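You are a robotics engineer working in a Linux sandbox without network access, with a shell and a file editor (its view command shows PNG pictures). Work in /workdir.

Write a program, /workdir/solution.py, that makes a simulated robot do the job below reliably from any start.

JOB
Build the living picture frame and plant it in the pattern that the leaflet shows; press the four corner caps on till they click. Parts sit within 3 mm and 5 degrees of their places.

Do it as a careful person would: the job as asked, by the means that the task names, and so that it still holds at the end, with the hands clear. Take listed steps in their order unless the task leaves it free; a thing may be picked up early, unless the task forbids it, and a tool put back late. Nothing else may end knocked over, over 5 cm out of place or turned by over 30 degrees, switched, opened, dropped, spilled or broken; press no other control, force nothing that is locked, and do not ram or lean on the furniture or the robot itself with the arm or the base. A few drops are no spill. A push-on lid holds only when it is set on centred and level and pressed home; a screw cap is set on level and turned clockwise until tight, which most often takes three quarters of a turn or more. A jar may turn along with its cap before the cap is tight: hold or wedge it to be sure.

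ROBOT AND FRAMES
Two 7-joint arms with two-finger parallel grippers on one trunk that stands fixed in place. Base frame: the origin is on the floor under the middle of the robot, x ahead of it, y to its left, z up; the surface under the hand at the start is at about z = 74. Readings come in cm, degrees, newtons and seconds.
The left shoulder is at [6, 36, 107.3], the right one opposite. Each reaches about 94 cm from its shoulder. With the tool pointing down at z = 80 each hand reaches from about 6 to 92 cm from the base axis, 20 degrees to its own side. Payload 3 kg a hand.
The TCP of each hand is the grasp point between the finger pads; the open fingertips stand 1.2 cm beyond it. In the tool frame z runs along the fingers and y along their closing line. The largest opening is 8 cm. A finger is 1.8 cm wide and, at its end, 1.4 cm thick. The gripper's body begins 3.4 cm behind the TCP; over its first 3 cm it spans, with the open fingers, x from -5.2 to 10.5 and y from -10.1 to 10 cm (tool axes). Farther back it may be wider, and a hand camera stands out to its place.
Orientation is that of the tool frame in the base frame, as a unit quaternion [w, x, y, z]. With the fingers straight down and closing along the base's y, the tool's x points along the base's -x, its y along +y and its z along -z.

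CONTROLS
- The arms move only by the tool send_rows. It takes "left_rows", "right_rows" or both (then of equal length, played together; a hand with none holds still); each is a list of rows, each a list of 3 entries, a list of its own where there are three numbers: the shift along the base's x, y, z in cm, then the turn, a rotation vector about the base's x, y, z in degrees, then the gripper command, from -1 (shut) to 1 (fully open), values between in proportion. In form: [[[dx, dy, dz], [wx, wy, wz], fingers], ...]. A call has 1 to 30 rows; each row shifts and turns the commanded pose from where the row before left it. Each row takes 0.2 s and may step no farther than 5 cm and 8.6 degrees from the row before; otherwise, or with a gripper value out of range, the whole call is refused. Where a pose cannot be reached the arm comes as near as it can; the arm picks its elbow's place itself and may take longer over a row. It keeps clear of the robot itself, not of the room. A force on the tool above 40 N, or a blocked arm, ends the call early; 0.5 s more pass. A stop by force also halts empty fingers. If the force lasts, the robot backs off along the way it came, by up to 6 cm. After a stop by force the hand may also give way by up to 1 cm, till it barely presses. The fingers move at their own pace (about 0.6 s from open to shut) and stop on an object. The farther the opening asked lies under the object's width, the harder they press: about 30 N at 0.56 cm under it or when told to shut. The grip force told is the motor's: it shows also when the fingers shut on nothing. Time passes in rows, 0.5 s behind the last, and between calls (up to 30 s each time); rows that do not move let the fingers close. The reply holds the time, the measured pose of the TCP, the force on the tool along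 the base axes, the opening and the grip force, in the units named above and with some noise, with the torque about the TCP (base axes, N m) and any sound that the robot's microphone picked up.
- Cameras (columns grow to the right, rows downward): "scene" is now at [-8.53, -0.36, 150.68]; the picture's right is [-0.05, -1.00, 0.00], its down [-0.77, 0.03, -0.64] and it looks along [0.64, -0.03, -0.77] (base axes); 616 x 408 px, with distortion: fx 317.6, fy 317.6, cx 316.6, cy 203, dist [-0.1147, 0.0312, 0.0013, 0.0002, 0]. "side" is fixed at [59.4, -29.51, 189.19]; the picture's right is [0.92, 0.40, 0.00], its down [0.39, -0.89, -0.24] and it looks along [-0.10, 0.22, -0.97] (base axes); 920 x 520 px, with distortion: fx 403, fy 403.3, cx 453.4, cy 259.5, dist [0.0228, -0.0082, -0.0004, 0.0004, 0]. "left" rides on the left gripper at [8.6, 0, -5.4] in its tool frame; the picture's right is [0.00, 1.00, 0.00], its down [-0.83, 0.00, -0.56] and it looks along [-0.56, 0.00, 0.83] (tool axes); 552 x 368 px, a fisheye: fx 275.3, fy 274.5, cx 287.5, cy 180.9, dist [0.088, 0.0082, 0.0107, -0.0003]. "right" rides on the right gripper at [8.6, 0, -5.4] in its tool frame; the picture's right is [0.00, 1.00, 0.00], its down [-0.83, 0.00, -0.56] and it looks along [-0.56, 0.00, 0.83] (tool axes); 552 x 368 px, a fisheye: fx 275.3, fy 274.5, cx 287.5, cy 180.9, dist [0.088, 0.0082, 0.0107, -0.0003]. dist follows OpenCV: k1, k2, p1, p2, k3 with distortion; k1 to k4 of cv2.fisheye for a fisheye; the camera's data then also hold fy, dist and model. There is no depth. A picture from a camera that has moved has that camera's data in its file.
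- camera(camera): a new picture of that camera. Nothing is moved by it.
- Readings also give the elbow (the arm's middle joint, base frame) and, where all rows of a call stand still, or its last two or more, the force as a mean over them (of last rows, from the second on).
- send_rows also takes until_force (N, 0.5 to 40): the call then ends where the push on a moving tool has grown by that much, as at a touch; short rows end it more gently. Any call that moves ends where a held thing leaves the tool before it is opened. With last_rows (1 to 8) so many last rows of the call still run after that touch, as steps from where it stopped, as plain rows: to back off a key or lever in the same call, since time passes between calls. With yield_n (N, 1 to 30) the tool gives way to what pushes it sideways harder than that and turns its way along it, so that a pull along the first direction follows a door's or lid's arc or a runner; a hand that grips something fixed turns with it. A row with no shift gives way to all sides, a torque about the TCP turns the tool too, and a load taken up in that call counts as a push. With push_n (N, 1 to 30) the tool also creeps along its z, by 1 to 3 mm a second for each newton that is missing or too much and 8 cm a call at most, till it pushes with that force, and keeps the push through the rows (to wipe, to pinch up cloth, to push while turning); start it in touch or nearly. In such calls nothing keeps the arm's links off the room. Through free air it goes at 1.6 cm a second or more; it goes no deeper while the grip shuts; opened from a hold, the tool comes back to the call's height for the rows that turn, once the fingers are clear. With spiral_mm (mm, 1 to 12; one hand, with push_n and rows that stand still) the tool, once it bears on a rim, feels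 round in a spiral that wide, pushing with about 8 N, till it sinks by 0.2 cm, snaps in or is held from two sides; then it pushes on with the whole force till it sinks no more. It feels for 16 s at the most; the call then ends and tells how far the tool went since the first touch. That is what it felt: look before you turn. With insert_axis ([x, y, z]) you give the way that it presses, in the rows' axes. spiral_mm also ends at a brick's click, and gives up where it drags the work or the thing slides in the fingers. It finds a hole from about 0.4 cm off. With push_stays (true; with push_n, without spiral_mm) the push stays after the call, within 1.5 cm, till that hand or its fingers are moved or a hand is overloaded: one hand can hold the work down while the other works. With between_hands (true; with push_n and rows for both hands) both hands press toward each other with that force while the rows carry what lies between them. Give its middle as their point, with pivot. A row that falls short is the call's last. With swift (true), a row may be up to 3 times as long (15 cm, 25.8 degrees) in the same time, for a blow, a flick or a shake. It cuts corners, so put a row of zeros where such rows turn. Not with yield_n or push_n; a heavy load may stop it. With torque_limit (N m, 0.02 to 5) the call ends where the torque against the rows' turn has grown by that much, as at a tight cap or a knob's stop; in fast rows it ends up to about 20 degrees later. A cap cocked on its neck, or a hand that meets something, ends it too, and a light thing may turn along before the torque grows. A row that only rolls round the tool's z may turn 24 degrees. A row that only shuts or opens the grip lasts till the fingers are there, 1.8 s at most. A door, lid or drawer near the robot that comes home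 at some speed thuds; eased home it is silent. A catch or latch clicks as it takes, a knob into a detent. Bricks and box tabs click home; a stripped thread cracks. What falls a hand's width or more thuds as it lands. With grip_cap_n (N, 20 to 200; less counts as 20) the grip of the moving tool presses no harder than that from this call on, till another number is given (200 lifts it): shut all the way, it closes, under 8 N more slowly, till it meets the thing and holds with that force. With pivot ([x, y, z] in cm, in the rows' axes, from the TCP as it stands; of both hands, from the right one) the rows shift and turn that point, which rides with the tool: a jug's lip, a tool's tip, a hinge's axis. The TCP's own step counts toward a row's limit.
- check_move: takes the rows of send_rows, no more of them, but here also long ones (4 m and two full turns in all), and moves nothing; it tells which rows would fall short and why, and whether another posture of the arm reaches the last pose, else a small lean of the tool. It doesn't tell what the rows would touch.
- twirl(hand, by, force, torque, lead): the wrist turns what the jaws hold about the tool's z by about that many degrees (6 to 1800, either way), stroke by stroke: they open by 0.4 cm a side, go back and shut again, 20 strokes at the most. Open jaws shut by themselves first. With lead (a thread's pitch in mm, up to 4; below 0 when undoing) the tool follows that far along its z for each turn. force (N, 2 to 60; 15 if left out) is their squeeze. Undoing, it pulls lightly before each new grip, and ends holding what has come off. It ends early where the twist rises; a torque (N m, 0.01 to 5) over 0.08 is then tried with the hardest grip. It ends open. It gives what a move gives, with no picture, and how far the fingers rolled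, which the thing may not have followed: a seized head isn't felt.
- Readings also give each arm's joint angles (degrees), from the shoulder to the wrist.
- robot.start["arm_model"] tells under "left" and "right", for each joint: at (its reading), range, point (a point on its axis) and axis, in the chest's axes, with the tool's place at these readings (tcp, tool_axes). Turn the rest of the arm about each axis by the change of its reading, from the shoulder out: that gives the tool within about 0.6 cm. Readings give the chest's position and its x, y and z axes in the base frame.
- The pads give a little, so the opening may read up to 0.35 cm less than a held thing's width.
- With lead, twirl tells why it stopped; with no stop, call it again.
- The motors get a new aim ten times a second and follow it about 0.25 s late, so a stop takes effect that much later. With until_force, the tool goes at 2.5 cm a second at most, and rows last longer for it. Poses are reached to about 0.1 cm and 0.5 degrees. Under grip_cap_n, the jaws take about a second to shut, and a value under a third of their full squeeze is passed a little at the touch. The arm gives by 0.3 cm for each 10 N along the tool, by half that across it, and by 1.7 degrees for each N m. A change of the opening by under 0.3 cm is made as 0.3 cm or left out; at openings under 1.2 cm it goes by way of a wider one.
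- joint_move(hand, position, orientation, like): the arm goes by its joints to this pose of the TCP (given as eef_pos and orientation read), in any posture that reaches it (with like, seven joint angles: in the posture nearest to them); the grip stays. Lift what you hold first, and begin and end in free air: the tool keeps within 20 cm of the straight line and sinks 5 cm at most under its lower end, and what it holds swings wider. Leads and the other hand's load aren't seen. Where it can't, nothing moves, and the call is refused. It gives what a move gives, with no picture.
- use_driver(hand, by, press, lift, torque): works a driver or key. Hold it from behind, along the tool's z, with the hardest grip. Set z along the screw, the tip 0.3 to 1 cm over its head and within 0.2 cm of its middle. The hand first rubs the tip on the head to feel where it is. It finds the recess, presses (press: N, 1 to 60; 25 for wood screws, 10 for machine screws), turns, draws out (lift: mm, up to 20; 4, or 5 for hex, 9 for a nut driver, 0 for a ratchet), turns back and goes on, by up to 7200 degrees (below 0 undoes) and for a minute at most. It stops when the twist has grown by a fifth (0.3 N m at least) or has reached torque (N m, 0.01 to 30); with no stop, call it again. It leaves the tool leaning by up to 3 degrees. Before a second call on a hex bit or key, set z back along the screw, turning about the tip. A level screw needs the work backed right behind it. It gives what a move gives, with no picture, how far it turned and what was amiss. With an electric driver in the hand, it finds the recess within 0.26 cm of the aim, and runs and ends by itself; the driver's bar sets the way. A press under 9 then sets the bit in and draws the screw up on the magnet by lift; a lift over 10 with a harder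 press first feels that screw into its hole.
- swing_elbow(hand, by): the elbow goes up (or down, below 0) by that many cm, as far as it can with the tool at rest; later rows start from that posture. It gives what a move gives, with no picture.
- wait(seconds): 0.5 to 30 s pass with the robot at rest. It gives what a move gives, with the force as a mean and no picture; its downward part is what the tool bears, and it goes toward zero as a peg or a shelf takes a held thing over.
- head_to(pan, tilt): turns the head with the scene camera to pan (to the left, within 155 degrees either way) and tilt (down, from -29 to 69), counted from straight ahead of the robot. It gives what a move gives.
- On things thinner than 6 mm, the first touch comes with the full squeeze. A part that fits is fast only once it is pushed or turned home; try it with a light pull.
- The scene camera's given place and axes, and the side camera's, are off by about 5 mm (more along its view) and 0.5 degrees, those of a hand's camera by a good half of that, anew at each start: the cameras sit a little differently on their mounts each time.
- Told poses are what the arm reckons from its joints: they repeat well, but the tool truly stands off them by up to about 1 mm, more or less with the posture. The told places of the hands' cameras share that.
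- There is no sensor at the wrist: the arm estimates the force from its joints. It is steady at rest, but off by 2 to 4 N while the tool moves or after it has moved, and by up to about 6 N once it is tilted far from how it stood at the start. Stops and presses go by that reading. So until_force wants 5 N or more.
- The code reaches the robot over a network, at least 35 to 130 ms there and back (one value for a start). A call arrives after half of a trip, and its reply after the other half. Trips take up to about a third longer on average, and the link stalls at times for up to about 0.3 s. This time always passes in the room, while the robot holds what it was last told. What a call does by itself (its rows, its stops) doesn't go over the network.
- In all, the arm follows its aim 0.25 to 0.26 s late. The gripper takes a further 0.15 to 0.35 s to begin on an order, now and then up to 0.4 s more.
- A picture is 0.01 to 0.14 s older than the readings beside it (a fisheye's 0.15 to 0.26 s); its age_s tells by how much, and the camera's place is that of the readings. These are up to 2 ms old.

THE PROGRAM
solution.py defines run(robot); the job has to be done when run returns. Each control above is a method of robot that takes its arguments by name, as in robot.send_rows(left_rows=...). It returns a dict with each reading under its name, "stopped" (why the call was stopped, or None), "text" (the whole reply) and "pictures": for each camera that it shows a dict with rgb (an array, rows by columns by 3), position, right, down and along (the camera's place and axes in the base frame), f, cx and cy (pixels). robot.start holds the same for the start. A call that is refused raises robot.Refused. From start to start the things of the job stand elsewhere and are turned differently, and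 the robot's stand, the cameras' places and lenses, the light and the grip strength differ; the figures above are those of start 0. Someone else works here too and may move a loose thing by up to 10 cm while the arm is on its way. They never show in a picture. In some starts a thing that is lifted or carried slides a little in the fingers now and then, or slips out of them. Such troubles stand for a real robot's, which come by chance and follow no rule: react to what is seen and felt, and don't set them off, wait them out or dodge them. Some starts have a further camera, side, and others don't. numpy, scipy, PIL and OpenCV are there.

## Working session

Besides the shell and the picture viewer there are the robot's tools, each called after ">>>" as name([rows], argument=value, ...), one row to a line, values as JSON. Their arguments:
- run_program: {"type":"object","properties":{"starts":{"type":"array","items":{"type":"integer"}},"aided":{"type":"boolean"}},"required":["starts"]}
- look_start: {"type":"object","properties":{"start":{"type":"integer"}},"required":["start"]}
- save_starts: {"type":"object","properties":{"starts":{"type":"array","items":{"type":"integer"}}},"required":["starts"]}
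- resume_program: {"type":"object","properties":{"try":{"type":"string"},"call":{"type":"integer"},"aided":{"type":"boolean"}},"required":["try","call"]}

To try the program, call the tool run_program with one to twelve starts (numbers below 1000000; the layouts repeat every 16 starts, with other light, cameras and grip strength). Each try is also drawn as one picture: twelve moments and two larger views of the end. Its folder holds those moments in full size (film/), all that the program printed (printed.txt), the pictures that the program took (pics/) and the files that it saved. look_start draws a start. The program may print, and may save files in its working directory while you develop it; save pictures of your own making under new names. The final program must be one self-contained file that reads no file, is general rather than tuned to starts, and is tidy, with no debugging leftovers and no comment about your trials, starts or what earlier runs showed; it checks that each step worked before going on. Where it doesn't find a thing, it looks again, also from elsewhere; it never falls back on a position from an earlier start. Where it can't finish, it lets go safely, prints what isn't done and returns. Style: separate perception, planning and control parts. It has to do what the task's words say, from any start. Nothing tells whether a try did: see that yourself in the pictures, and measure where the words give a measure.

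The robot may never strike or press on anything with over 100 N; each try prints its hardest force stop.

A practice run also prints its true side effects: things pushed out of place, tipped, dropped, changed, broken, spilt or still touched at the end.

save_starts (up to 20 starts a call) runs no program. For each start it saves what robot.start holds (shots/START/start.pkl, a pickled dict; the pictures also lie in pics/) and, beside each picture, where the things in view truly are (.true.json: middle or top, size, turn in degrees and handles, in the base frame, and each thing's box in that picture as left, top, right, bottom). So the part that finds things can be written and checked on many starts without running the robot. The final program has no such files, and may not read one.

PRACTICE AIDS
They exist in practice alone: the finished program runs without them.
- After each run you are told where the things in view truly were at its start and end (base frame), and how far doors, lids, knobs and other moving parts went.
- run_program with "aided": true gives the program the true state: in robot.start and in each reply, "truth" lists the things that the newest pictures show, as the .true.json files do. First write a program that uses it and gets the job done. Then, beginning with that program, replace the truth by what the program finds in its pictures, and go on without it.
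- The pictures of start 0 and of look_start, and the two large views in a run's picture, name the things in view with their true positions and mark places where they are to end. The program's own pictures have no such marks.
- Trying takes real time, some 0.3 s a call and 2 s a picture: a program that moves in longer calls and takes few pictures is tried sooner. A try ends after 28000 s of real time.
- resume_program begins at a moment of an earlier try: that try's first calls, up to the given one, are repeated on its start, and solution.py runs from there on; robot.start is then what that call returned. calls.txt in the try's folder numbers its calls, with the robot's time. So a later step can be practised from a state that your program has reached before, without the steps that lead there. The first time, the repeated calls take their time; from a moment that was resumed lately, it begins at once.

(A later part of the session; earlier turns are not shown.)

```bash
cd /workdir; cat src/50_scene.py src/45_find.py
```

```text
# ======================================================================
# Perception: keeping track of the parts
# ======================================================================

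PLACE_LIMITS = (0.3, 5.0)   # how far from its slot a part may sit, in cm and degrees
PLAY = 0.09   # a side is slid this far outwards on its pins, which leaves room for what goes between the sides


@dataclass(eq=False)
class Slot:
    """A place in the finished picture, in the board's frame, and the part that has been seen to sit there."""
    kind: Kind
    pose: np.ndarray
    plant: str = ""
    part: Part = None
    tried: bool = False
    presses: int = 0
    retakes: int = 0
    clicked: bool = False

    @property
    def done(self):
        return self.part is not None and (self.clicked or self.kind is not CAP)

    def takes(self, part):
        return part.kind is self.kind and part.plant == self.plant

    @property
    def outwards(self):
        """For a side, the direction away from the board's middle; nothing for other parts."""
        return unit(self.pose[:3, 3] * (1, 1, 0)) * (self.kind in (LONG_SIDE, SHORT_SIDE))

    @property
    def catches(self):
        """The heights over the seat at which the part might have stuck."""
        return (1.2, 2.2) if self.kind is PLUG else (0.0, 0.4, 0.9)

    def misfit(self, board, pose):
        """How far a pose lies from this place, and by what angle it is turned."""
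        offset = inverse(board @ self.pose) @ pose
        angles = np.linalg.norm(rotation_vector(offset @ self.kind.twins), axis=1)
        return np.linalg.norm(offset[:3, 3]), angle_between(offset[:3, 2], Z) if self.kind is CAP else angles.min()

    def holds(self, board, pose):
        """Whether a part at this pose sits here. A plug that is down in its cell has no room to sit otherwise."""
        return bool(np.less(self.misfit(board, pose), (0.8, 15) if self.kind is PLUG else PLACE_LIMITS).all())

    def __str__(self):
        return f"{self.plant} {self.kind.name} at x {self.pose[0, 3]:.1f}, y {self.pose[1, 3]:.1f} of the board".strip()


def leaflet_steps(pattern):
    """The slots, step by step in the leaflet's order."""
    across = turn(Z, 90)
    return [
        [Slot(LONG_SIDE, shift(side * (PIN_X + PLAY), 0, LONG_SIDE.half[2]) @ across) for side in (1, -1)],
        [Slot(SHORT_SIDE, shift(0, side * (PIN_Y + PLAY), SHORT_SIDE.half[2])) for side in (1, -1)],
        [Slot(CAP, shift(x, y, FRAME_HEIGHT + CAP.half[2])) for x, y in PINS],
        [Slot(LONG_DIVIDER, shift(0, 0, LONG_DIVIDER.half[2] - GROOVE_DEPTH) @ across)],
        [Slot(SHORT_DIVIDER, shift(0, y, SHORT_DIVIDER.half[2])) for y in (0, CELL_PITCH, -CELL_PITCH)],
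        [Slot(PLUG, shift(x, y, PLUG.half[2]), plant) for (x, y), plant in zip(CELLS, pattern)],
    ]


class Scene:
    """The bench, the parts that have been found on it and the slots that they have been put into."""

    def __init__(self, bench):
        self.bench = bench
        self.parts, self.pattern, self.steps, self.slots = [], [], [], []

    def adopt(self, pattern):
        self.pattern, self.steps = pattern, leaflet_steps(pattern)
        self.slots = [slot for step in self.steps for slot in step]

    @property
    def loose(self):
        return [part for part in self.parts if all(slot.part is not part for slot in self.slots)]

    @property
    def open_slots(self):
        """What is left to do in the first step that is not finished."""
        return next((slots for step in self.steps if (slots := [slot for slot in step if not slot.done])), [])

    def missing(self, kind):
        return kind.count - sum(part.kind is kind for part in self.parts)

    def seat(self, slot, part):
        slot.part, part.pose = part, self.bench.board @ slot.pose
        if part not in self.parts:
            self.parts.append(part)

    def move_board(self, board):
        self.bench.board = board
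        for slot in self.slots:
            if slot.part:
                self.seat(slot, slot.part)

    def forget(self, part):
        self.parts = [other for other in self.parts if other is not part]

    def blockers(self, without=None):
        """What may hide a part from a camera."""
        pins = BOARD.crown.moved(self.bench.board)
        return boxes_of(part for part in self.parts if part is not without) + self.bench.screen + pins

    def things(self, without=None):
        """All that a camera may see in place of the bare mat."""
        return self.blockers(without) + BOARD.body.moved(self.bench.board) + self.bench.stands

    def obstacles(self, without=None):
        """What the hand must keep clear of. The leaves of a plug may be brushed as long as it is not planted."""
        loose = self.loose
        return self.bench.solids + Boxes.union(
            (part.kind.body + part.kind.crown.grown(-0.35 * (part in loose))).moved(part.pose)
            for part in self.parts if part is not without)

    def search(self, views, low, high):
        """Brings the list of parts up to date between two corners."""
        for part in self.loose:
            if (part.place[:2] > low + 3).all() and (part.place[:2] < high - 3).all():
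                self.confirm(part, views)
        self.review_slots(views)
        hull, random = Hull(self.bench, views, low, high), np.random.default_rng(len(views))
        for least, kind in itertools.product((SURE, FOUND), sorted(KINDS, key=lambda kind: -kind.half[0])):
            while self.missing(kind) and (part := find_part(hull, kind, self.parts, least, random)):
                self.parts.append(part)
        self.name_plugs(views)
        for slot, part in itertools.product(self.open_slots, self.loose):
            if not slot.part and slot.takes(part) and slot.holds(self.bench.board, part.pose):
                self.seat(slot, part)

    def confirm(self, part, views):
        """Drops a part that the views should show well but do not bear out."""
        blockers = self.blockers(part)
        near = [view for view in best_views(part.kind, part.pose, views, blockers) if distance(view.pose, part.pose) < 45]
        if len(near) > 1 and sum(Trace(part.kind, part.pose, view, blockers).outline.sum() for view in near) > 30:
            score, pose = refine(self.bench, part.kind, part.pose, near, blockers)
            if score < SURE and agreement(part.kind, pose, near, blockers) < 0.8:
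                self.forget(part)
            elif small_size(inverse(part.pose) @ pose) > 0.3:
                part.pose = pose

    def review_slots(self, views):
        """Looks whether a slat that nothing locks yet is still in its slot, and whether a missing part sits in one."""
        slots, board = self.open_slots, self.bench.board
        unlocked = [slot for slot in self.slots if slot.done and slot.kind.is_slat
                    and any(slot.kind.materials == other.kind.materials for other in slots)]
        for slot in unlocked + [slot for slot in slots if slot.tried and not slot.part]:
            part = slot.part or Part(slot.kind, board @ slot.pose, slot.plant)
            wanted = slot.part or sum(other.takes(part) for other in self.slots) > sum(map(slot.takes, self.parts))
            near = [view for view in views if distance(view.pose, part.pose) < 38 and view.shows(part.place[None])[0]]
            if wanted and len(near) > (2 if slot.part else 0):
                slot.part = None
                self.forget(part)
                if self.examine(slot, part, near, board):
                    self.seat(slot, part)

    def name_plugs(self, views):
        plugs = [part for part in self.parts if part.kind is PLUG]
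        left = Counter(self.pattern) - Counter(plug.plant for plug in plugs)
        if new := [plug for plug in plugs if not plug.plant]:
            colours = [leaf_colour(plug, views, self.blockers(plug)) for plug in new]
            for plug, plant in zip(new, name_plants(colours, list(left.elements()))):
                plug.plant = plant
                if not plant:
                    self.forget(plug)

    def track(self, part, view, cover=Boxes()):
        """Corrects a part's pose from a close picture; tells whether the part is still there."""
        kind, blockers = part.kind, (self.blockers(part) + cover).near(part.place, 20)
        flat = levelled(self.bench, kind, part.pose)
        resting = flat is not None and np.allclose(flat[2], part.pose[2], atol=0.06)
        spread = RESTING if resting else (0.6, 0.6, 0.15, *np.full(2, 14 / kind.half[0]), 6)
        fits = [fit_pose(kind, part.pose, [view], spread, (), (4, 3, 2), blockers)]
        fits += [fit_pose(kind, part.pose @ shift(along, 0, 0), [view], spread, (14, 8, 5), (4, 3, 2), blockers)
                 for along in ((0, -0.6, 0.6) if kind.is_slat else (0,))]
        if kind is CAP and len(Trace(kind, part.pose, view, blockers).points) > 25:
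            fits += [fit_pose(kind, guess, [view], RESTING, (8, 5), (4, 3, 2), blockers)
                     for guess in look_alikes(self.bench, kind, fits[-1]) if part.lean_to(guess) > 25]
        scores = [agreement(kind, pose, [view], blockers) - 0.08 * distance(pose, part.pose)
                  - 0.03 * (part.lean_to(pose) > 25) for pose in fits]
        if max(scores) < THERE:
            return False
        part.pose = fits[np.argmax(scores)]
        return True

    def stranger_near(self, point, view):
        """Whether the picture shows something on the mat round this point that no known part accounts for."""
        grid = plane_grid(shift(*point[:2], self.bench.ground(point)), 7.5, 7.5, 0.25)
        pixels = view.project(grid)
        known = view.silhouette(self.things().grown(0.7).near(point, 25))
        strange = view.material("red", "pale", "soil", "brass") * (view.unobstructed & ~known)
        patch = np.uint8(view.frames(pixels) & self.bench.on_mat(grid) & (sample(strange, pixels) > 0.6))
        return bool(cv2.erode(patch, np.ones((5, 5))).any())

    @property
    def assembly(self):
        """The board with the slats that sit on it, as one model."""
        built = [(BOARD, np.eye(4))] + [(slot.kind, slot.pose) for slot in self.slots if slot.part and slot.kind.is_slat]
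        edges = np.concatenate([kind.edges @ pose[:3, :3].T + np.outer((1, 0, 0, 0), pose[:3, 3]) for kind, pose in built])
        body = Boxes.union(kind.body.moved(pose) for kind, pose in built)
        return Kind("frame", ("pale", "red") if len(built) > 1 else ("pale",), 1, edges, body, (), 0.0, crown=BOARD.crown)

    def board_in(self, views, board, unsure=Boxes()):
        """The board's pose as close pictures have it, leaving an unsure region out; None if it is not about there."""
        model = self.assembly
        others = [part for part in self.parts if part in self.loose or not part.kind.is_slat]
        blockers = boxes_of(others).grown(0.25) + unsure
        fits = [fit_pose(model, board, views, (0.06, 0.06, 0.01, 0.02, 0.02, 0.12), (), (4, 3, 2), blockers),
                fit_pose(model, board, views, (0.4, 0.4, 0.01, 0.02, 0.02, 1.5), (), (9, 6, 4, 3, 2), blockers)]
        scores = np.array([agreement(model, pose, views, blockers) for pose in fits])
        return fits[np.argmax(scores + (0.1, 0))] if scores.max() > THERE else None

    def board_among(self, views, board):
        """The board's pose in pictures from several sides, wherever it has got to; or None."""
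        model, level = self.assembly, board[2, 3]
        blockers = boxes_of(part for part in self.loose).grown(0.25)
        guesses = [board] + [raised(pose, level - pose[2, 3]) for pose in map(spot_board, views) if pose is not None]
        fits = [fit_pose(model, guess, views, (2, 2, 0.01, 0.02, 0.02, 6), borders, (6, 4, 3, 2), blockers)
                for guess in guesses for borders in ((), (24, 14, 8))]
        best = max(fits, key=lambda pose: agreement(model, pose, views, blockers) - 0.01 * distance(pose, board))
        return self.board_in(views, best) if filling(model, best, views, blockers) > 0.4 else None

    def track_held(self, part, view, blockers, unturned=False):
        """Corrects the pose of a held part where the picture shows that it has moved between the pads.

        Mostly it stays as it is; else it rocks, or sinks and tips under its weight. A slide takes the most evidence.
        """
        kind, blockers = part.kind, blockers.grown(-0.05).near(part.place, 15)
        pads = view.tool @ shift(0, 0, 0.3) @ turn(Y, np.degrees(np.arctan2(-view.tool[2, 0], -view.tool[2, 2])))
        in_pads, square, give = inverse(pads) @ part.pose, max(0.4, 1 / kind.half[0]), 0.4 if kind is CAP else 1.0
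        roll, snug = max(square, kind.taper), (0.1 * give, 0.03, 0.07 * give)
        guesses = [(np.zeros(6), (*snug, square, max(square, 1), square), 0.1)]
        guesses += [((0, 0, 0, a * roll, b * roll, 0), (*snug, roll, roll, square), 0.065)
                    for a, b in ((0, 0), (1, 0), (-1, 0), (0, 1), (0, -1)) if kind.taper]
        guesses += [((0, 0, sink * give, 0, 0, 0), (0.04, 0.03, 0.3, roll, 4, square), 0.06)
                    for sink in (0.3, 0.7, 1.1, 1.5)]
        guesses += [((slide * give, 0, sink * give, 0, tip, 0), (0.3 * give, 0.03, 0.4, roll, 5, square), 0.0)
                    for slide, tip in ((0.6, 0), (-0.6, 0), (0, 8), (0, -8), (0, 18), (0, -18)) for sink in (0.1, 0.8)]
        fits = []
        for motion, spread, credit in [(np.zeros(6), (*snug, 0.01, 0.01, square), 0.1)] if unturned else guesses:
            borders, edges = ((14, 7), (6, 3, 2)) if motion[2] else ((), (5, 3, 2))
            pose = fit_pose(kind, pads @ small_motion(motion) @ in_pads, [view], spread, borders, edges, blockers, pads)
            moved = inverse(pads) @ pose @ inverse(in_pads)
            doubt = 0.02 * small_size(moved) + np.minimum(0.25 * np.abs([moved[0, 3], min(moved[2, 3], 0)]), 0.1).sum()
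            fits.append((agreement(kind, pose, [view], blockers) + credit - doubt, pose))
        score, pose = max(fits, key=lambda fit: fit[0])
        if score > 0.5:
            part.pose = pose

    def examine(self, slot, part, views, board):
        """Whether the pictures show the part sitting in the slot; its pose is set to their best fit."""
        kind, blockers = slot.kind, self.blockers(part).grown(-0.05) + BOARD.body.grown(-0.05).moved(board)
        seat = board @ slot.pose
        spread = (0.3, 0.3, 0.3, *np.full(3, max(1.5, 8 / kind.half[0])))
        guesses = [(0.0, (0.12, 0.12, 0.03, 0.5, 0.5, 2), 0.12)] + [(rise, spread, 0.0) for rise in slot.catches]
        fits = [fit_pose(kind, raised(seat, rise), views, spread, (), (5, 3, 2), blockers) for rise, spread, _ in guesses]
        scores = [agreement(kind, pose, views, blockers) + guess[2] for pose, guess in zip(fits, guesses)]
        part.pose = fits[np.argmax(scores)]
        plant = name_plants([leaf_colour(Part(PLUG, seat), views, Boxes())], PLANTS)[0] if kind is PLUG else ""
        there = max(scores) > THERE and filling(kind, part.pose, views, blockers) > 0.3
        return there and plant == slot.plant and slot.holds(board, part.pose)
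# ======================================================================
# Perception: finding the parts
# ======================================================================

VOXEL = 0.4
FOUND = 0.55                      # the least support for a part that is taken as found
SURE = 0.68                       # and for one that no other kind of part could account for
THERE = 0.62                      # the least agreement for one that is expected
LOOSE = (1, 1, 1, 12, 12, 12)     # spreads of a part's pose: in any attitude,
RESTING = (1, 1, 0.05, 0.3, 0.3, 8)  # and flat on the ground


@dataclass(eq=False)
class Part:
    kind: Kind
    pose: np.ndarray
    plant: str = ""

    @property
    def boxes(self):
        return self.kind.solid.moved(self.pose)

    @property
    def place(self):
        return self.pose[:3, 3]

    @property
    def tilt(self):
        return self.lean_to(np.eye(4))

    def lean_to(self, pose):
        """The angle between the part's upward axis and that of another pose."""
        return angle_between(self.pose[:3, 2], pose[:3, 2])


def boxes_of(parts):
    return Boxes.union(part.boxes for part in parts)


def grounded(bench, kind, poses):
    poses = poses.copy()
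    poses[..., 2, 3] = bench.ground(poses[..., :3, 3]) + kind.depth(poses)
    return poses


def laid_flat(bench, kind, pose):
    """The nearest pose that lies flat on the ground."""
    upward = max([*pose[:3, :3].T, *-pose[:3, :3].T], key=lambda axis: axis[2])
    return grounded(bench, kind, turned_in_place(pose, swing(upward, Z)))


def levelled(bench, kind, pose):
    """The pose flat on the ground that this one is close to, or None."""
    flat, points = laid_flat(bench, kind, pose), kind.edges[:, 0]
    return flat if np.linalg.norm(carry(flat, points) - carry(pose, points), axis=1).max() < 0.85 else None


class Hull:
    """A block of space, carved by several views down to where parts may be."""

    def __init__(self, bench, views, low, high):
        self.bench, self.views, self.low = bench, views, np.r_[low, bench.level - 2.4]
        self.shape = np.ceil(np.r_[np.subtract(high, low), 10.5] / VOXEL).astype(int)
        self.points = (np.indices(self.shape).reshape(3, -1).T * VOXEL + self.low).astype(np.float32)
        self.above = self.points[:, 2] > bench.ground(self.points) - VOXEL / 2
        blocks = np.array_split(self.points, 16)
        self.lookups = [np.concatenate([self.pixels_of(view, block) for block in blocks]) for view in views]
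        self.seen = sum((lookup >= 0).astype(np.float32) for lookup in self.lookups)

    def pixels_of(self, view, points):
        """The index of the pixel that shows each point, or -1."""
        pixels = view.project(points)
        framed = view.frames(pixels)
        lookup = np.where(framed, np.round(pixels) @ (1, view.rgb.shape[1]), 0).astype(np.int32)
        clear = framed & view.unobstructed.ravel()[lookup] & ~self.bench.screen.hide(view.pose[:3, 3], points)
        return np.where(clear, lookup, -1)

    def evidence(self, kind, known):
        """Near 1 where the views show this material unexplained, and below 0 where they see past."""
        alike = boxes_of(part for part in known if part.kind.materials == kind.materials)
        if kind.materials == BOARD.materials:
            alike += BOARD.body.moved(self.bench.board) + self.bench.stands
        total, explained = np.zeros(len(self.points), np.float32), alike.grown(0.1) + self.bench.screen
        for view, lookup in zip(self.views, self.lookups):
            vote = view.material(*kind.materials) * ~view.silhouette(explained) - 2 * view.material(*BACKGROUND)
            total += np.append(vote, 0).astype(np.float32)[lookup]
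        return np.clip(total / np.maximum(self.seen, 2), -1, 1) * self.above

    def rate(self, evidence, kind, poses):
        """How well the evidence fills the part's body at each pose and ends round it."""
        points, weights = probes(kind)
        cells = np.clip(np.round((carry(poses, points) - self.low) / VOXEL).astype(int), 0, self.shape - 1)
        values = evidence.reshape(self.shape)[cells[..., 0], cells[..., 1], cells[..., 2]]
        return np.where(weights > 0, values, np.maximum(values, 0)) @ weights

    def propose(self, kind, known, random):
        """A few distinct poses that suit the evidence."""
        evidence = self.evidence(kind, known)
        seeds = np.flatnonzero(evidence > 0.3)
        seeds = seeds[~boxes_of(known).grown(0.3).contain(self.points[seeds])]
        if not len(seeds):
            return []
        count, odds = int(1500 * kind.half[0]), evidence[seeds].astype(float) ** 3
        places = self.points[random.choice(seeds, count, p=odds / odds.sum())]
        rest = random.integers(len(kind.rests), size=count)
        poses = turned_in_place(make_pose(kind.rests[rest, :3, :3], places), turn(Z, random.uniform(0, 360, count)))
        poses[count // 5:] = grounded(self.bench, kind, poses[count // 5:])
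        rating = np.concatenate([self.rate(evidence, kind, block) for block in np.array_split(poses, count // 1000)])
        proposals = []
        for _ in range(12):
            best = rating.argmax()
            proposals.append(self.improve(evidence, kind, poses[best], random))
            near = np.linalg.norm(poses[:, :3, 3] - poses[best, :3, 3], axis=1) < 1.0 + 0.15 * kind.half[0]
            rating[near & (rest == rest[best])] = -np.inf
        proposals.sort(key=lambda entry: -entry[0])
        return [pose for value, pose in proposals[:6] if value > max(0.1, proposals[0][0] - 0.3)]

    def improve(self, evidence, kind, pose, random):
        reach = np.r_[0.3 + 0.06 * kind.half[0], 0.35, 0.35, 4, 20 / (2 + kind.half[0]), 40 / (2 + kind.half[0])]
        for scale in np.geomspace(1.3, 0.3, 8):
            steps = random.normal(size=(80, 6)) * reach * scale * (random.random((80, 6)) < 0.6)
            steps[0] = 0
            trials = pose @ small_motion(steps)
            rating = self.rate(evidence, kind, trials)
            pose = trials[rating.argmax()]
        return rating.max(), pose


@cache
def probes(kind):
    """Points in and just round a part's body, weighted for and against."""
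    points = np.random.default_rng(0).uniform(-1, 1, (4000, 3)) * (kind.half + 1.0)
    count = int(30 + 5 * kind.half[0])
    inside = points[kind.body.grown(-0.15).contain(points)][:count]
    around = points[kind.body.grown(1.0).contain(points) & ~kind.solid.grown(0.35).contain(points)][:count]
    return np.r_[inside, around], np.r_[np.full(len(inside), 1 / len(inside)), np.full(len(around), -0.7 / len(around))]


def best_views(kind, pose, views, blockers):
    """The views that show most of a part, and largest."""
    points = carry(pose, kind.edges[::5, 0])
    merit = np.array([view.shows(points, blockers).mean() / distance(view.pose, pose) for view in views])
    return [views[index] for index in np.argsort(-merit)[:5] if merit[index] > 0.25 * merit.max()]


def refine(bench, kind, guess, views, blockers):
    """The support and the pose of a part near the guess; flat on the ground where the pictures allow that."""
    pose = fit_pose(kind, guess, views, LOOSE, (8, 5, 4), (3, 2), blockers)
    score, flat = support(kind, pose, views, blockers), levelled(bench, kind, pose)
    if flat is not None:
        flat = fit_pose(kind, flat, views, RESTING, (), (3, 2, 1.5), blockers)
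        nearly_flat_cap = kind is CAP and angle_between(pose[:3, 2], flat[:3, 2]) < 15
        flat_score = support(kind, flat, views, blockers) + 0.04
        if nearly_flat_cap:
            return max(score, flat_score), flat
        if flat_score > score:
            return flat_score, flat
    return score, pose


def look_alikes(bench, kind, pose):
    """Other poses at about the same place, which a fit cannot reach by small steps."""
    if kind.is_slat:
        lift = shift(0, 0, (pose - grounded(bench, kind, pose))[2, 3])
        rolled = [lift @ grounded(bench, kind, pose @ turn(X, angle)) for angle in (90, 180, 270)]
        return rolled + [pose @ shift(along, 0, 0) for along in (-0.8, 0.8)]
    attitudes = [turn(Z, yaw) for yaw in range(0, 360 // kind.symmetry, 30)]
    if kind is CAP:
        attitudes += [turn(X, 180)] + [turn(Z, yaw) @ turn(X, 90) for yaw in range(0, 360, 30)]
    return [pose @ turn(X, 180)] + [grounded(bench, kind, shift(pose[:3, 3]) @ attitude) for attitude in attitudes]


def find_part(hull, kind, known, least, random):
    """One more part of this kind beyond the known ones, with at least this support; or None."""
    bench, others, fits = hull.bench, boxes_of(known), []
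    for guess in hull.propose(kind, known, random):
        blockers = (others + bench.screen).near(guess[:3, 3], 25)
        if views := best_views(kind, guess, hull.views, blockers):
            score, pose = refine(bench, kind, guess, views, blockers)
            if kind.body.clearance(others, pose[None])[0] > -0.4:
                fits.append((score, pose, views, blockers))
    if not fits:
        return None
    score, pose, views, blockers = max(fits, key=lambda fit: fit[0])
    rivals = [refine(bench, kind, guess, views, blockers) for guess in look_alikes(bench, kind, pose)]
    score, pose = max([(score, pose), *rivals], key=lambda fit: fit[0])
    return Part(kind, pose) if score > least else None


def speck_drift(plug, before, after):
    """By how many pixels the specks in a held plug's soil have moved between two pictures of the hand's camera."""
    soil = after.silhouette(PLUG.body.grown(-0.2).moved(plug.pose)) & after.unobstructed
    first, second = before.specks(), after.specks()
    spots = cv2.goodFeaturesToTrack(first, 40, 0.02, 6, mask=cv2.erode(np.uint8(soil), np.ones((9, 9))))
    if spots is None:
        return np.inf
    matches = [cv2.matchTemplate(cv2.getRectSubPix(second, (31, 31), spot), cv2.getRectSubPix(first, (15, 15), spot),
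                                 cv2.TM_CCOEFF_NORMED) for spot in spots[:, 0].tolist()]
    return np.median([np.hypot(*np.subtract(np.unravel_index(match.argmax(), match.shape), 8)) for match in matches])


def leaf_colour(plug, views, blockers):
    points = carry(plug.pose, np.concatenate([circle(0.8, 0, 0, z, 8) for z in (3.0, 3.6)]))
    colours = [sample(view.colours(), view.project(points[view.shows(points, blockers)]))
               for view in best_views(PLUG, plug.pose, views, blockers)]
    return np.median(np.concatenate([[(*GREY, 0)], *colours]), axis=0)
```

```bash
cd /workdir; cat src/75_skills.py
```

```text
# ======================================================================
# Control: what the two hands can do
# ======================================================================

NUDGES = np.array([(0, 0, 0), (0, 0, 0), (0.07, 0.07, 0), (-0.07, -0.07, 0)])   # the aims tried for a tight fit
# The last steps down to a slot: their heights, and the share of the arm's error that each takes out.
APPROACH = ((1.5, 1), (1.1, 1), (0.7, 1 / 2), (0.35, 1 / 3))
RETAKES = 3


class Hands:
    """Moves both arms about the scene: to look, to pick parts up and to put them in."""

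    def __init__(self, arms, scene):
        self.arms, self.scene, self.bench = arms, scene, scene.bench

    def other(self, arm):
        return self.arms[arm is self.arms[0]]

    def nearest(self, point):
        return min(self.arms, key=lambda arm: np.linalg.norm(arm.reach.shoulder - point))

    def board_for(self, arm):
        return shift(arm.bias) @ self.bench.board

    def follow_board(self, arm, view, unsure):
        """Corrects the board's pose from a close picture; tells whether the board is still about there."""
        board = self.scene.board_in([view], self.board_for(arm), unsure.grown(0.6))
        if board is not None:
            self.scene.move_board(shift(-arm.bias) @ board)
        return board is not None

    def surroundings(self, arm):
        other = self.other(arm)
        return self.scene.obstacles(arm.load) + self.bench.clutter + other.body.moved(other.pose)

    def route(self, arm, goal):
        return find_route(arm.reach, arm.pose, goal, arm.body, self.surroundings(arm), self.bench.site[0, 3] - 10)

    def travel(self, arm, goal, opening=None):
        if opening is not None:
            arm.opening = opening
        if (path := self.route(arm, goal)) is None:
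            raise Mishap(f"there is no free way for the {arm.name} hand")
        if arm.winding > 22:
            arm.raise_elbow()
        arm.follow(path)

    def unwind(self, arm):
        """If an empty arm has wound its shoulder round, takes its hand into free air and straightens the arm there."""
        if arm.winding > 22:
            arm.raise_elbow()
        if arm.winding > 45 and not arm.load:
            free = shift(52, self.bench.site[1, 3] + 24 * arm.reach.side, self.bench.level + 25) @ POINTING_DOWN
            with suppress(Mishap):
                self.travel(arm, free)
            if arm.winding > 45 and arm.pose[2, 3] > self.bench.level + 17:
                arm.unwind(free)

    def park(self, arm):
        home = shift(50, self.bench.site[1, 3] + 42 * arm.reach.side, self.bench.level + 22) @ POINTING_DOWN
        if distance(arm.pose, home) > 2:
            self.unwind(arm)
            self.travel(arm, home)

    def make_ready(self, arm):
        self.park(self.other(arm))
        self.unwind(arm)

    def look_at(self, arm, target, span, yaw, pitch):
        """A picture of the target from about this distance and direction, as a list that is empty without one."""
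        self.make_ready(arm)
        arm.opening = 8.0
        pose = vantage(arm.reach, target, span, yaw, pitch, self.surroundings(arm))
        if pose is None or (path := self.route(arm, pose)) is None:
            return []
        arm.follow(path)
        return [arm.look()]

    def look_around(self, arm, target, span, start=0):
        """Pictures of the target from four sides."""
        side = arm.reach.side
        directions = ((0, 25), (side * 75, 5), (0, -15), (side * -70, 5))
        return [view for yaw, pitch in directions for view in self.look_at(arm, target, span, yaw + start, pitch)]

    def touch_board(self, arm, board):
        """The height of the board's top, felt with the shut fingers."""
        contact = raised(board @ shift(-3.5, 0, 0) @ POINTING_DOWN, FINGERTIP)
        self.travel(arm, raised(contact, 8), 0.0)
        arm.go(raised(contact, 1.5))
        touched = arm.feel(raised(contact, -1.2), stride=0.2)
        level = arm.pose[2, 3] - FINGERTIP
        arm.go(raised(contact, 8))
        return level if touched and abs(level - board[2, 3]) < 1.0 else None

    def back_off(self, arm, height=HOVER):
        """Takes the hand up, or back along its fingers if they are open and lean far."""
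        tilted = not arm.load and angle_between(arm.pose[:3, 2], -Z) > 35
        arm.go(drawn_back(arm.pose, height) if tilted else raised(arm.pose, height), 1.6)

    # ---------------------------------------------------------------- taking a part

    def pick(self, leg, part, wary=True):
        arm, scene = leg.arm, self.scene
        self.travel(arm, drawn_back(leg.tool_at(part)), leg.opening)
        view, expected = arm.look(), part.pose
        if not scene.track(part, view):
            raise Mishap(f"the {part.kind.name} is no longer where it was", part.place, part)
        if wary and scene.stranger_near(part.place, view):
            raise Stranger(f"something new lies by the {part.kind.name}", part.place)
        tool = leg.tool_at(part)
        free = hand_boxes(leg.opening).clearance(scene.obstacles(part), tool[None])[0] > 0
        if not free or distance(expected, part.pose) > 0.5 or part.lean_to(expected) > 12:
            raise Mishap(f"the {part.kind.name} lies otherwise than planned for")
        self.grasp(leg, part)
        self.lift_out(arm)
        self.lift_clear(arm)

    def grasp(self, leg, part):
        arm, tool = leg.arm, leg.tool_at(part)
        arm.go(drawn_back(tool, HOVER - 0.8))
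        if arm.feel(drawn_back(tool, 0.6), stride=0.5) or arm.feel(tool) and distance(arm.pose, tool) > 0.25:
            raise Mishap(f"the fingers met something on their way to the {part.kind.name}", part.place)
        arm.take_hold(part, leg.width)

    def lift_out(self, arm):
        """Lifts the held part a little. If it is stuck in the frame and takes that along, it is put back and let go."""
        part, start = arm.load, arm.pose
        arm.go(raised(start, 1.8), 0.6)
        in_frame = part.kind.is_slat and self.bench.ground(part.place) == self.bench.level
        if in_frame and not self.follow_board(arm, arm.look(), part.boxes):
            arm.feel(start)
            arm.let_go(release_opening(part.kind, arm.width))
            raise Mishap(f"the {part.kind.name} is stuck in the frame", part.place, part)

    def lift_clear(self, arm):
        high = carrying_pose(arm, arm.pose, self.bench.level)
        if (high - arm.pose)[2, 3] > 0.5:
            arm.go(high, 2.0)

    def check_load(self, arm):
        """Takes a picture and reads from it how the part sits in the fingers."""
        view = arm.look()
        self.scene.track_held(arm.load, view, self.scene.blockers(arm.load), arm.holds_plug_true(view))
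        arm.grasp = inverse(arm.load.pose) @ view.tool
        return view

    def hand_over(self, first, second, part):
        giver, taker = first.arm, second.arm
        self.travel(giver, first.goal @ giver.grasp)
        self.check_load(giver)
        self.travel(taker, drawn_back(second.tool_at(part)), second.opening)
        if not self.scene.track(part, taker.look(), hand_boxes(giver.width).moved(giver.pose)):
            raise Mishap(f"the {taker.name} hand cannot see the {part.kind.name} that it is to take")
        self.grasp(second, part)
        giver.let_go(first.opening)
        giver.go(drawn_back(giver.pose), 1.6)
        self.park(giver)

    # ---------------------------------------------------------------- putting a part down

    def hover_over(self, arm, goal):
        """Brings the load over its goal, and sees on the way how it sits in the fingers; gives the last picture."""
        high = carrying_pose(arm, goal @ arm.grasp, self.bench.level)
        if arm.load.kind.is_slat:
            showing = showing_pose(arm, high, self.scene.things(arm.load))
            self.travel(arm, high if self.route(arm, showing) is None else showing)
            self.check_load(arm)
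            lowest = arm.load.kind.solid.moved(goal).corners()[..., 2].min()
            high = raised(goal @ arm.grasp, self.bench.level + CARRY_LEVEL - lowest)
        self.travel(arm, high)
        return self.check_load(arm)

    def set_down(self, arm, goal):
        self.hover_over(arm, goal)
        arm.go(raised(goal @ arm.grasp, 2.5), 2.0)
        self.leave(arm, raised(goal @ arm.grasp, -0.4))

    def leave(self, arm, tool):
        """Lowers the load towards this pose of the tool until it rests on something, and lets go of it."""
        if arm.feel(tool):
            arm.go(raised(arm.pose, 0.3))
        arm.let_go(release_opening(arm.load.kind, arm.width))
        self.back_off(arm)

    def lay_down(self, arm):
        """Leaves the load on a free spot that the hand can get to, or else where it is."""
        self.park(self.other(arm))
        for goal in lay_down_goals(self.scene, arm):
            if self.route(arm, carrying_pose(arm, goal @ arm.grasp, self.bench.level)) is not None:
                return self.set_down(arm, goal)
        self.leave(arm, raised(grounded(self.bench, arm.load.kind, arm.load.pose) @ arm.grasp, -0.4))

    def line_up(self, arm, slot, goal):
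        """Brings the held part just over its way into the slot; turns its goal from the board's frame into the arm's."""
        if not self.follow_board(arm, self.hover_over(arm, self.board_for(arm) @ goal), arm.load.boxes):
            raise Mishap("the board is not where it was", self.bench.board[:3, 3])
        entry = slot.kind.entry + (slot.pose - goal)[2, 3]
        goal = self.board_for(arm) @ goal
        for height, gain in APPROACH:
            aim = raised(goal @ arm.grasp, entry + height)
            if arm.feel(part_way(raised(arm.pose, (aim - arm.pose)[2, 3]), aim, gain), stride=0.5):
                raise Mishap(f"something is in the way of the {slot}", goal[:3, 3])
        return goal

    def put_in(self, arm, slot, goal):
        part, width, slot.tried = arm.load, arm.held_width, True
        seat_it = {LONG_SIDE: self.seat_side, SHORT_SIDE: self.seat_side, CAP: self.seat_cap, PLUG: self.lower_plug,
                   LONG_DIVIDER: self.seat_divider, SHORT_DIVIDER: self.seat_divider}[slot.kind]
        for nudge in NUDGES:
            aim = self.line_up(arm, slot, shift(nudge - PLAY * slot.outwards) @ goal)
            arm.heard = ""
            if seat_it(arm, slot, aim):
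                break
            self.lift_out(arm)
            arm.go(raised(arm.pose, max(slot.kind.entry + 1 - arm.rise_over(aim), 0.3)), 0.6)
            self.lift_clear(arm)
        else:
            raise Mishap(f"the {slot} does not go in", aim[:3, 3])
        if slot.kind is CAP and "snap" in arm.heard:
            self.scene.seat(slot, part)
            slot.clicked = True
        arm.let_go(release_opening(slot.kind, width + 0.05))
        arm.settle()
        self.back_off(arm)
        if not slot.done:
            self.check_seat(arm, slot, part)

    def hangs_level(self, arm):
        """Whether a picture shows the held slat level; one that is caught by one end tips in the fingers."""
        seen = Part(arm.load.kind, arm.load.pose)
        self.scene.track_held(seen, arm.look(), self.scene.blockers(arm.load))
        return abs(seen.pose[2, 0]) * 2 * seen.kind.half[0] < 0.6

    def lower_into(self, arm, goal, height=-0.5, drift=np.zeros(3)):
        """Lowers the held part to this height over its goal; tells whether it came to bear on a rim before."""
        caught = arm.feel(shift(drift + Z * (height - arm.rise_over(goal))) @ arm.pose)
        return caught and 0.3 < arm.rise_over(goal) < arm.load.kind.entry + 0.3 and "snap" not in arm.heard

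    def seat_side(self, arm, slot, goal):
        """Threads a side on its pins and slides it down them. Once it is on, it is not pulled back: it might jam."""
        kind, outwards = slot.kind, self.bench.board[:3, :3] @ slot.outwards
        if self.lower_into(arm, goal, kind.entry - 0.3 - 0.04 * kind.half[0]) and self.hangs_level(arm):
            arm.feel_for_way()
        depth = kind.entry - arm.rise_over(goal)
        if depth < 0.25 or depth < 1.2 and not self.hangs_level(arm):
            return False
        arm.send([(*(PLAY + 0.06) * outwards, 0, 0, 0)])
        if self.lower_into(arm, goal, drift=0.08 * outwards) and self.hangs_level(arm):
            arm.feel_for_way()
        arm.go(raised(arm.pose, 0.15))
        return True

    def seat_divider(self, arm, slot, goal):
        """Lowers a divider between the sides, and lets it feel its way into the groove or the notch down there."""
        if self.lower_into(arm, goal) and arm.rise_over(goal) < (0.7 if slot.kind is LONG_DIVIDER else 1.9):
            arm.feel_for_way()
        seated = arm.rise_over(goal) < 0.25
        if seated:
            arm.go(raised(arm.pose, 0.15))
        return seated

    def seat_cap(self, arm, slot, goal):
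        if self.lower_into(arm, goal):
            arm.feel_for_way()
        on_pin = arm.rise_over(goal) < 0.45 or "snap" in arm.heard
        if on_pin:
            arm.bear_down(FIRM)
        return on_pin

    def lower_plug(self, arm, slot, goal):
        """Lowers a plug into the mouth of its cell. One that is not let go level lands off the middle."""
        if slot.retakes < RETAKES and not arm.holds_plug_true(arm.look()):
            slot.retakes += 1
            raise Mishap(f"the {slot} may hang askew and has to be taken anew")
        if arm.feel(raised(arm.pose, -arm.rise_over(goal))):
            arm.go(raised(arm.pose, 0.3))
        return arm.rise_over(goal) < 0.7

    def check_seat(self, arm, slot, part):
        """Looks whether a part sits in its slot, from other sides too if one picture leaves doubt."""
        views = [arm.look()]
        self.follow_board(arm, views[0], slot.kind.solid.moved(self.bench.board @ slot.pose))
        board = self.board_for(arm)
        for turned in (None, 60, -60):
            if turned:
                views += self.look_at(arm, raised(board @ slot.pose, 2)[:3, 3], 19, turned, 15)
            if self.scene.examine(slot, part, views, board):
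                return self.scene.seat(slot, part)
        raise Mishap(f"the {slot} does not sit in its place", part.place, part)

    def press(self, plan):
        """Sets the shut fingertips on a part and presses it down; tells whether they met it."""
        arm, tool, kind = plan.arm, plan.tool, plan.part.kind
        self.make_ready(arm)
        self.travel(arm, raised(tool, 4), 0.0)
        arm.heard = ""
        touched = arm.feel(raised(tool, -plan.depth - 0.8))
        if touched and kind.is_slat and (arm.pose - tool)[2, 3] + plan.depth > 0.3:
            arm.feel_for_way()
        if touched and kind is CAP:
            arm.bear_down(FIRM)
        arm.go(raised(tool, HOVER), 1.6)
        return touched
```

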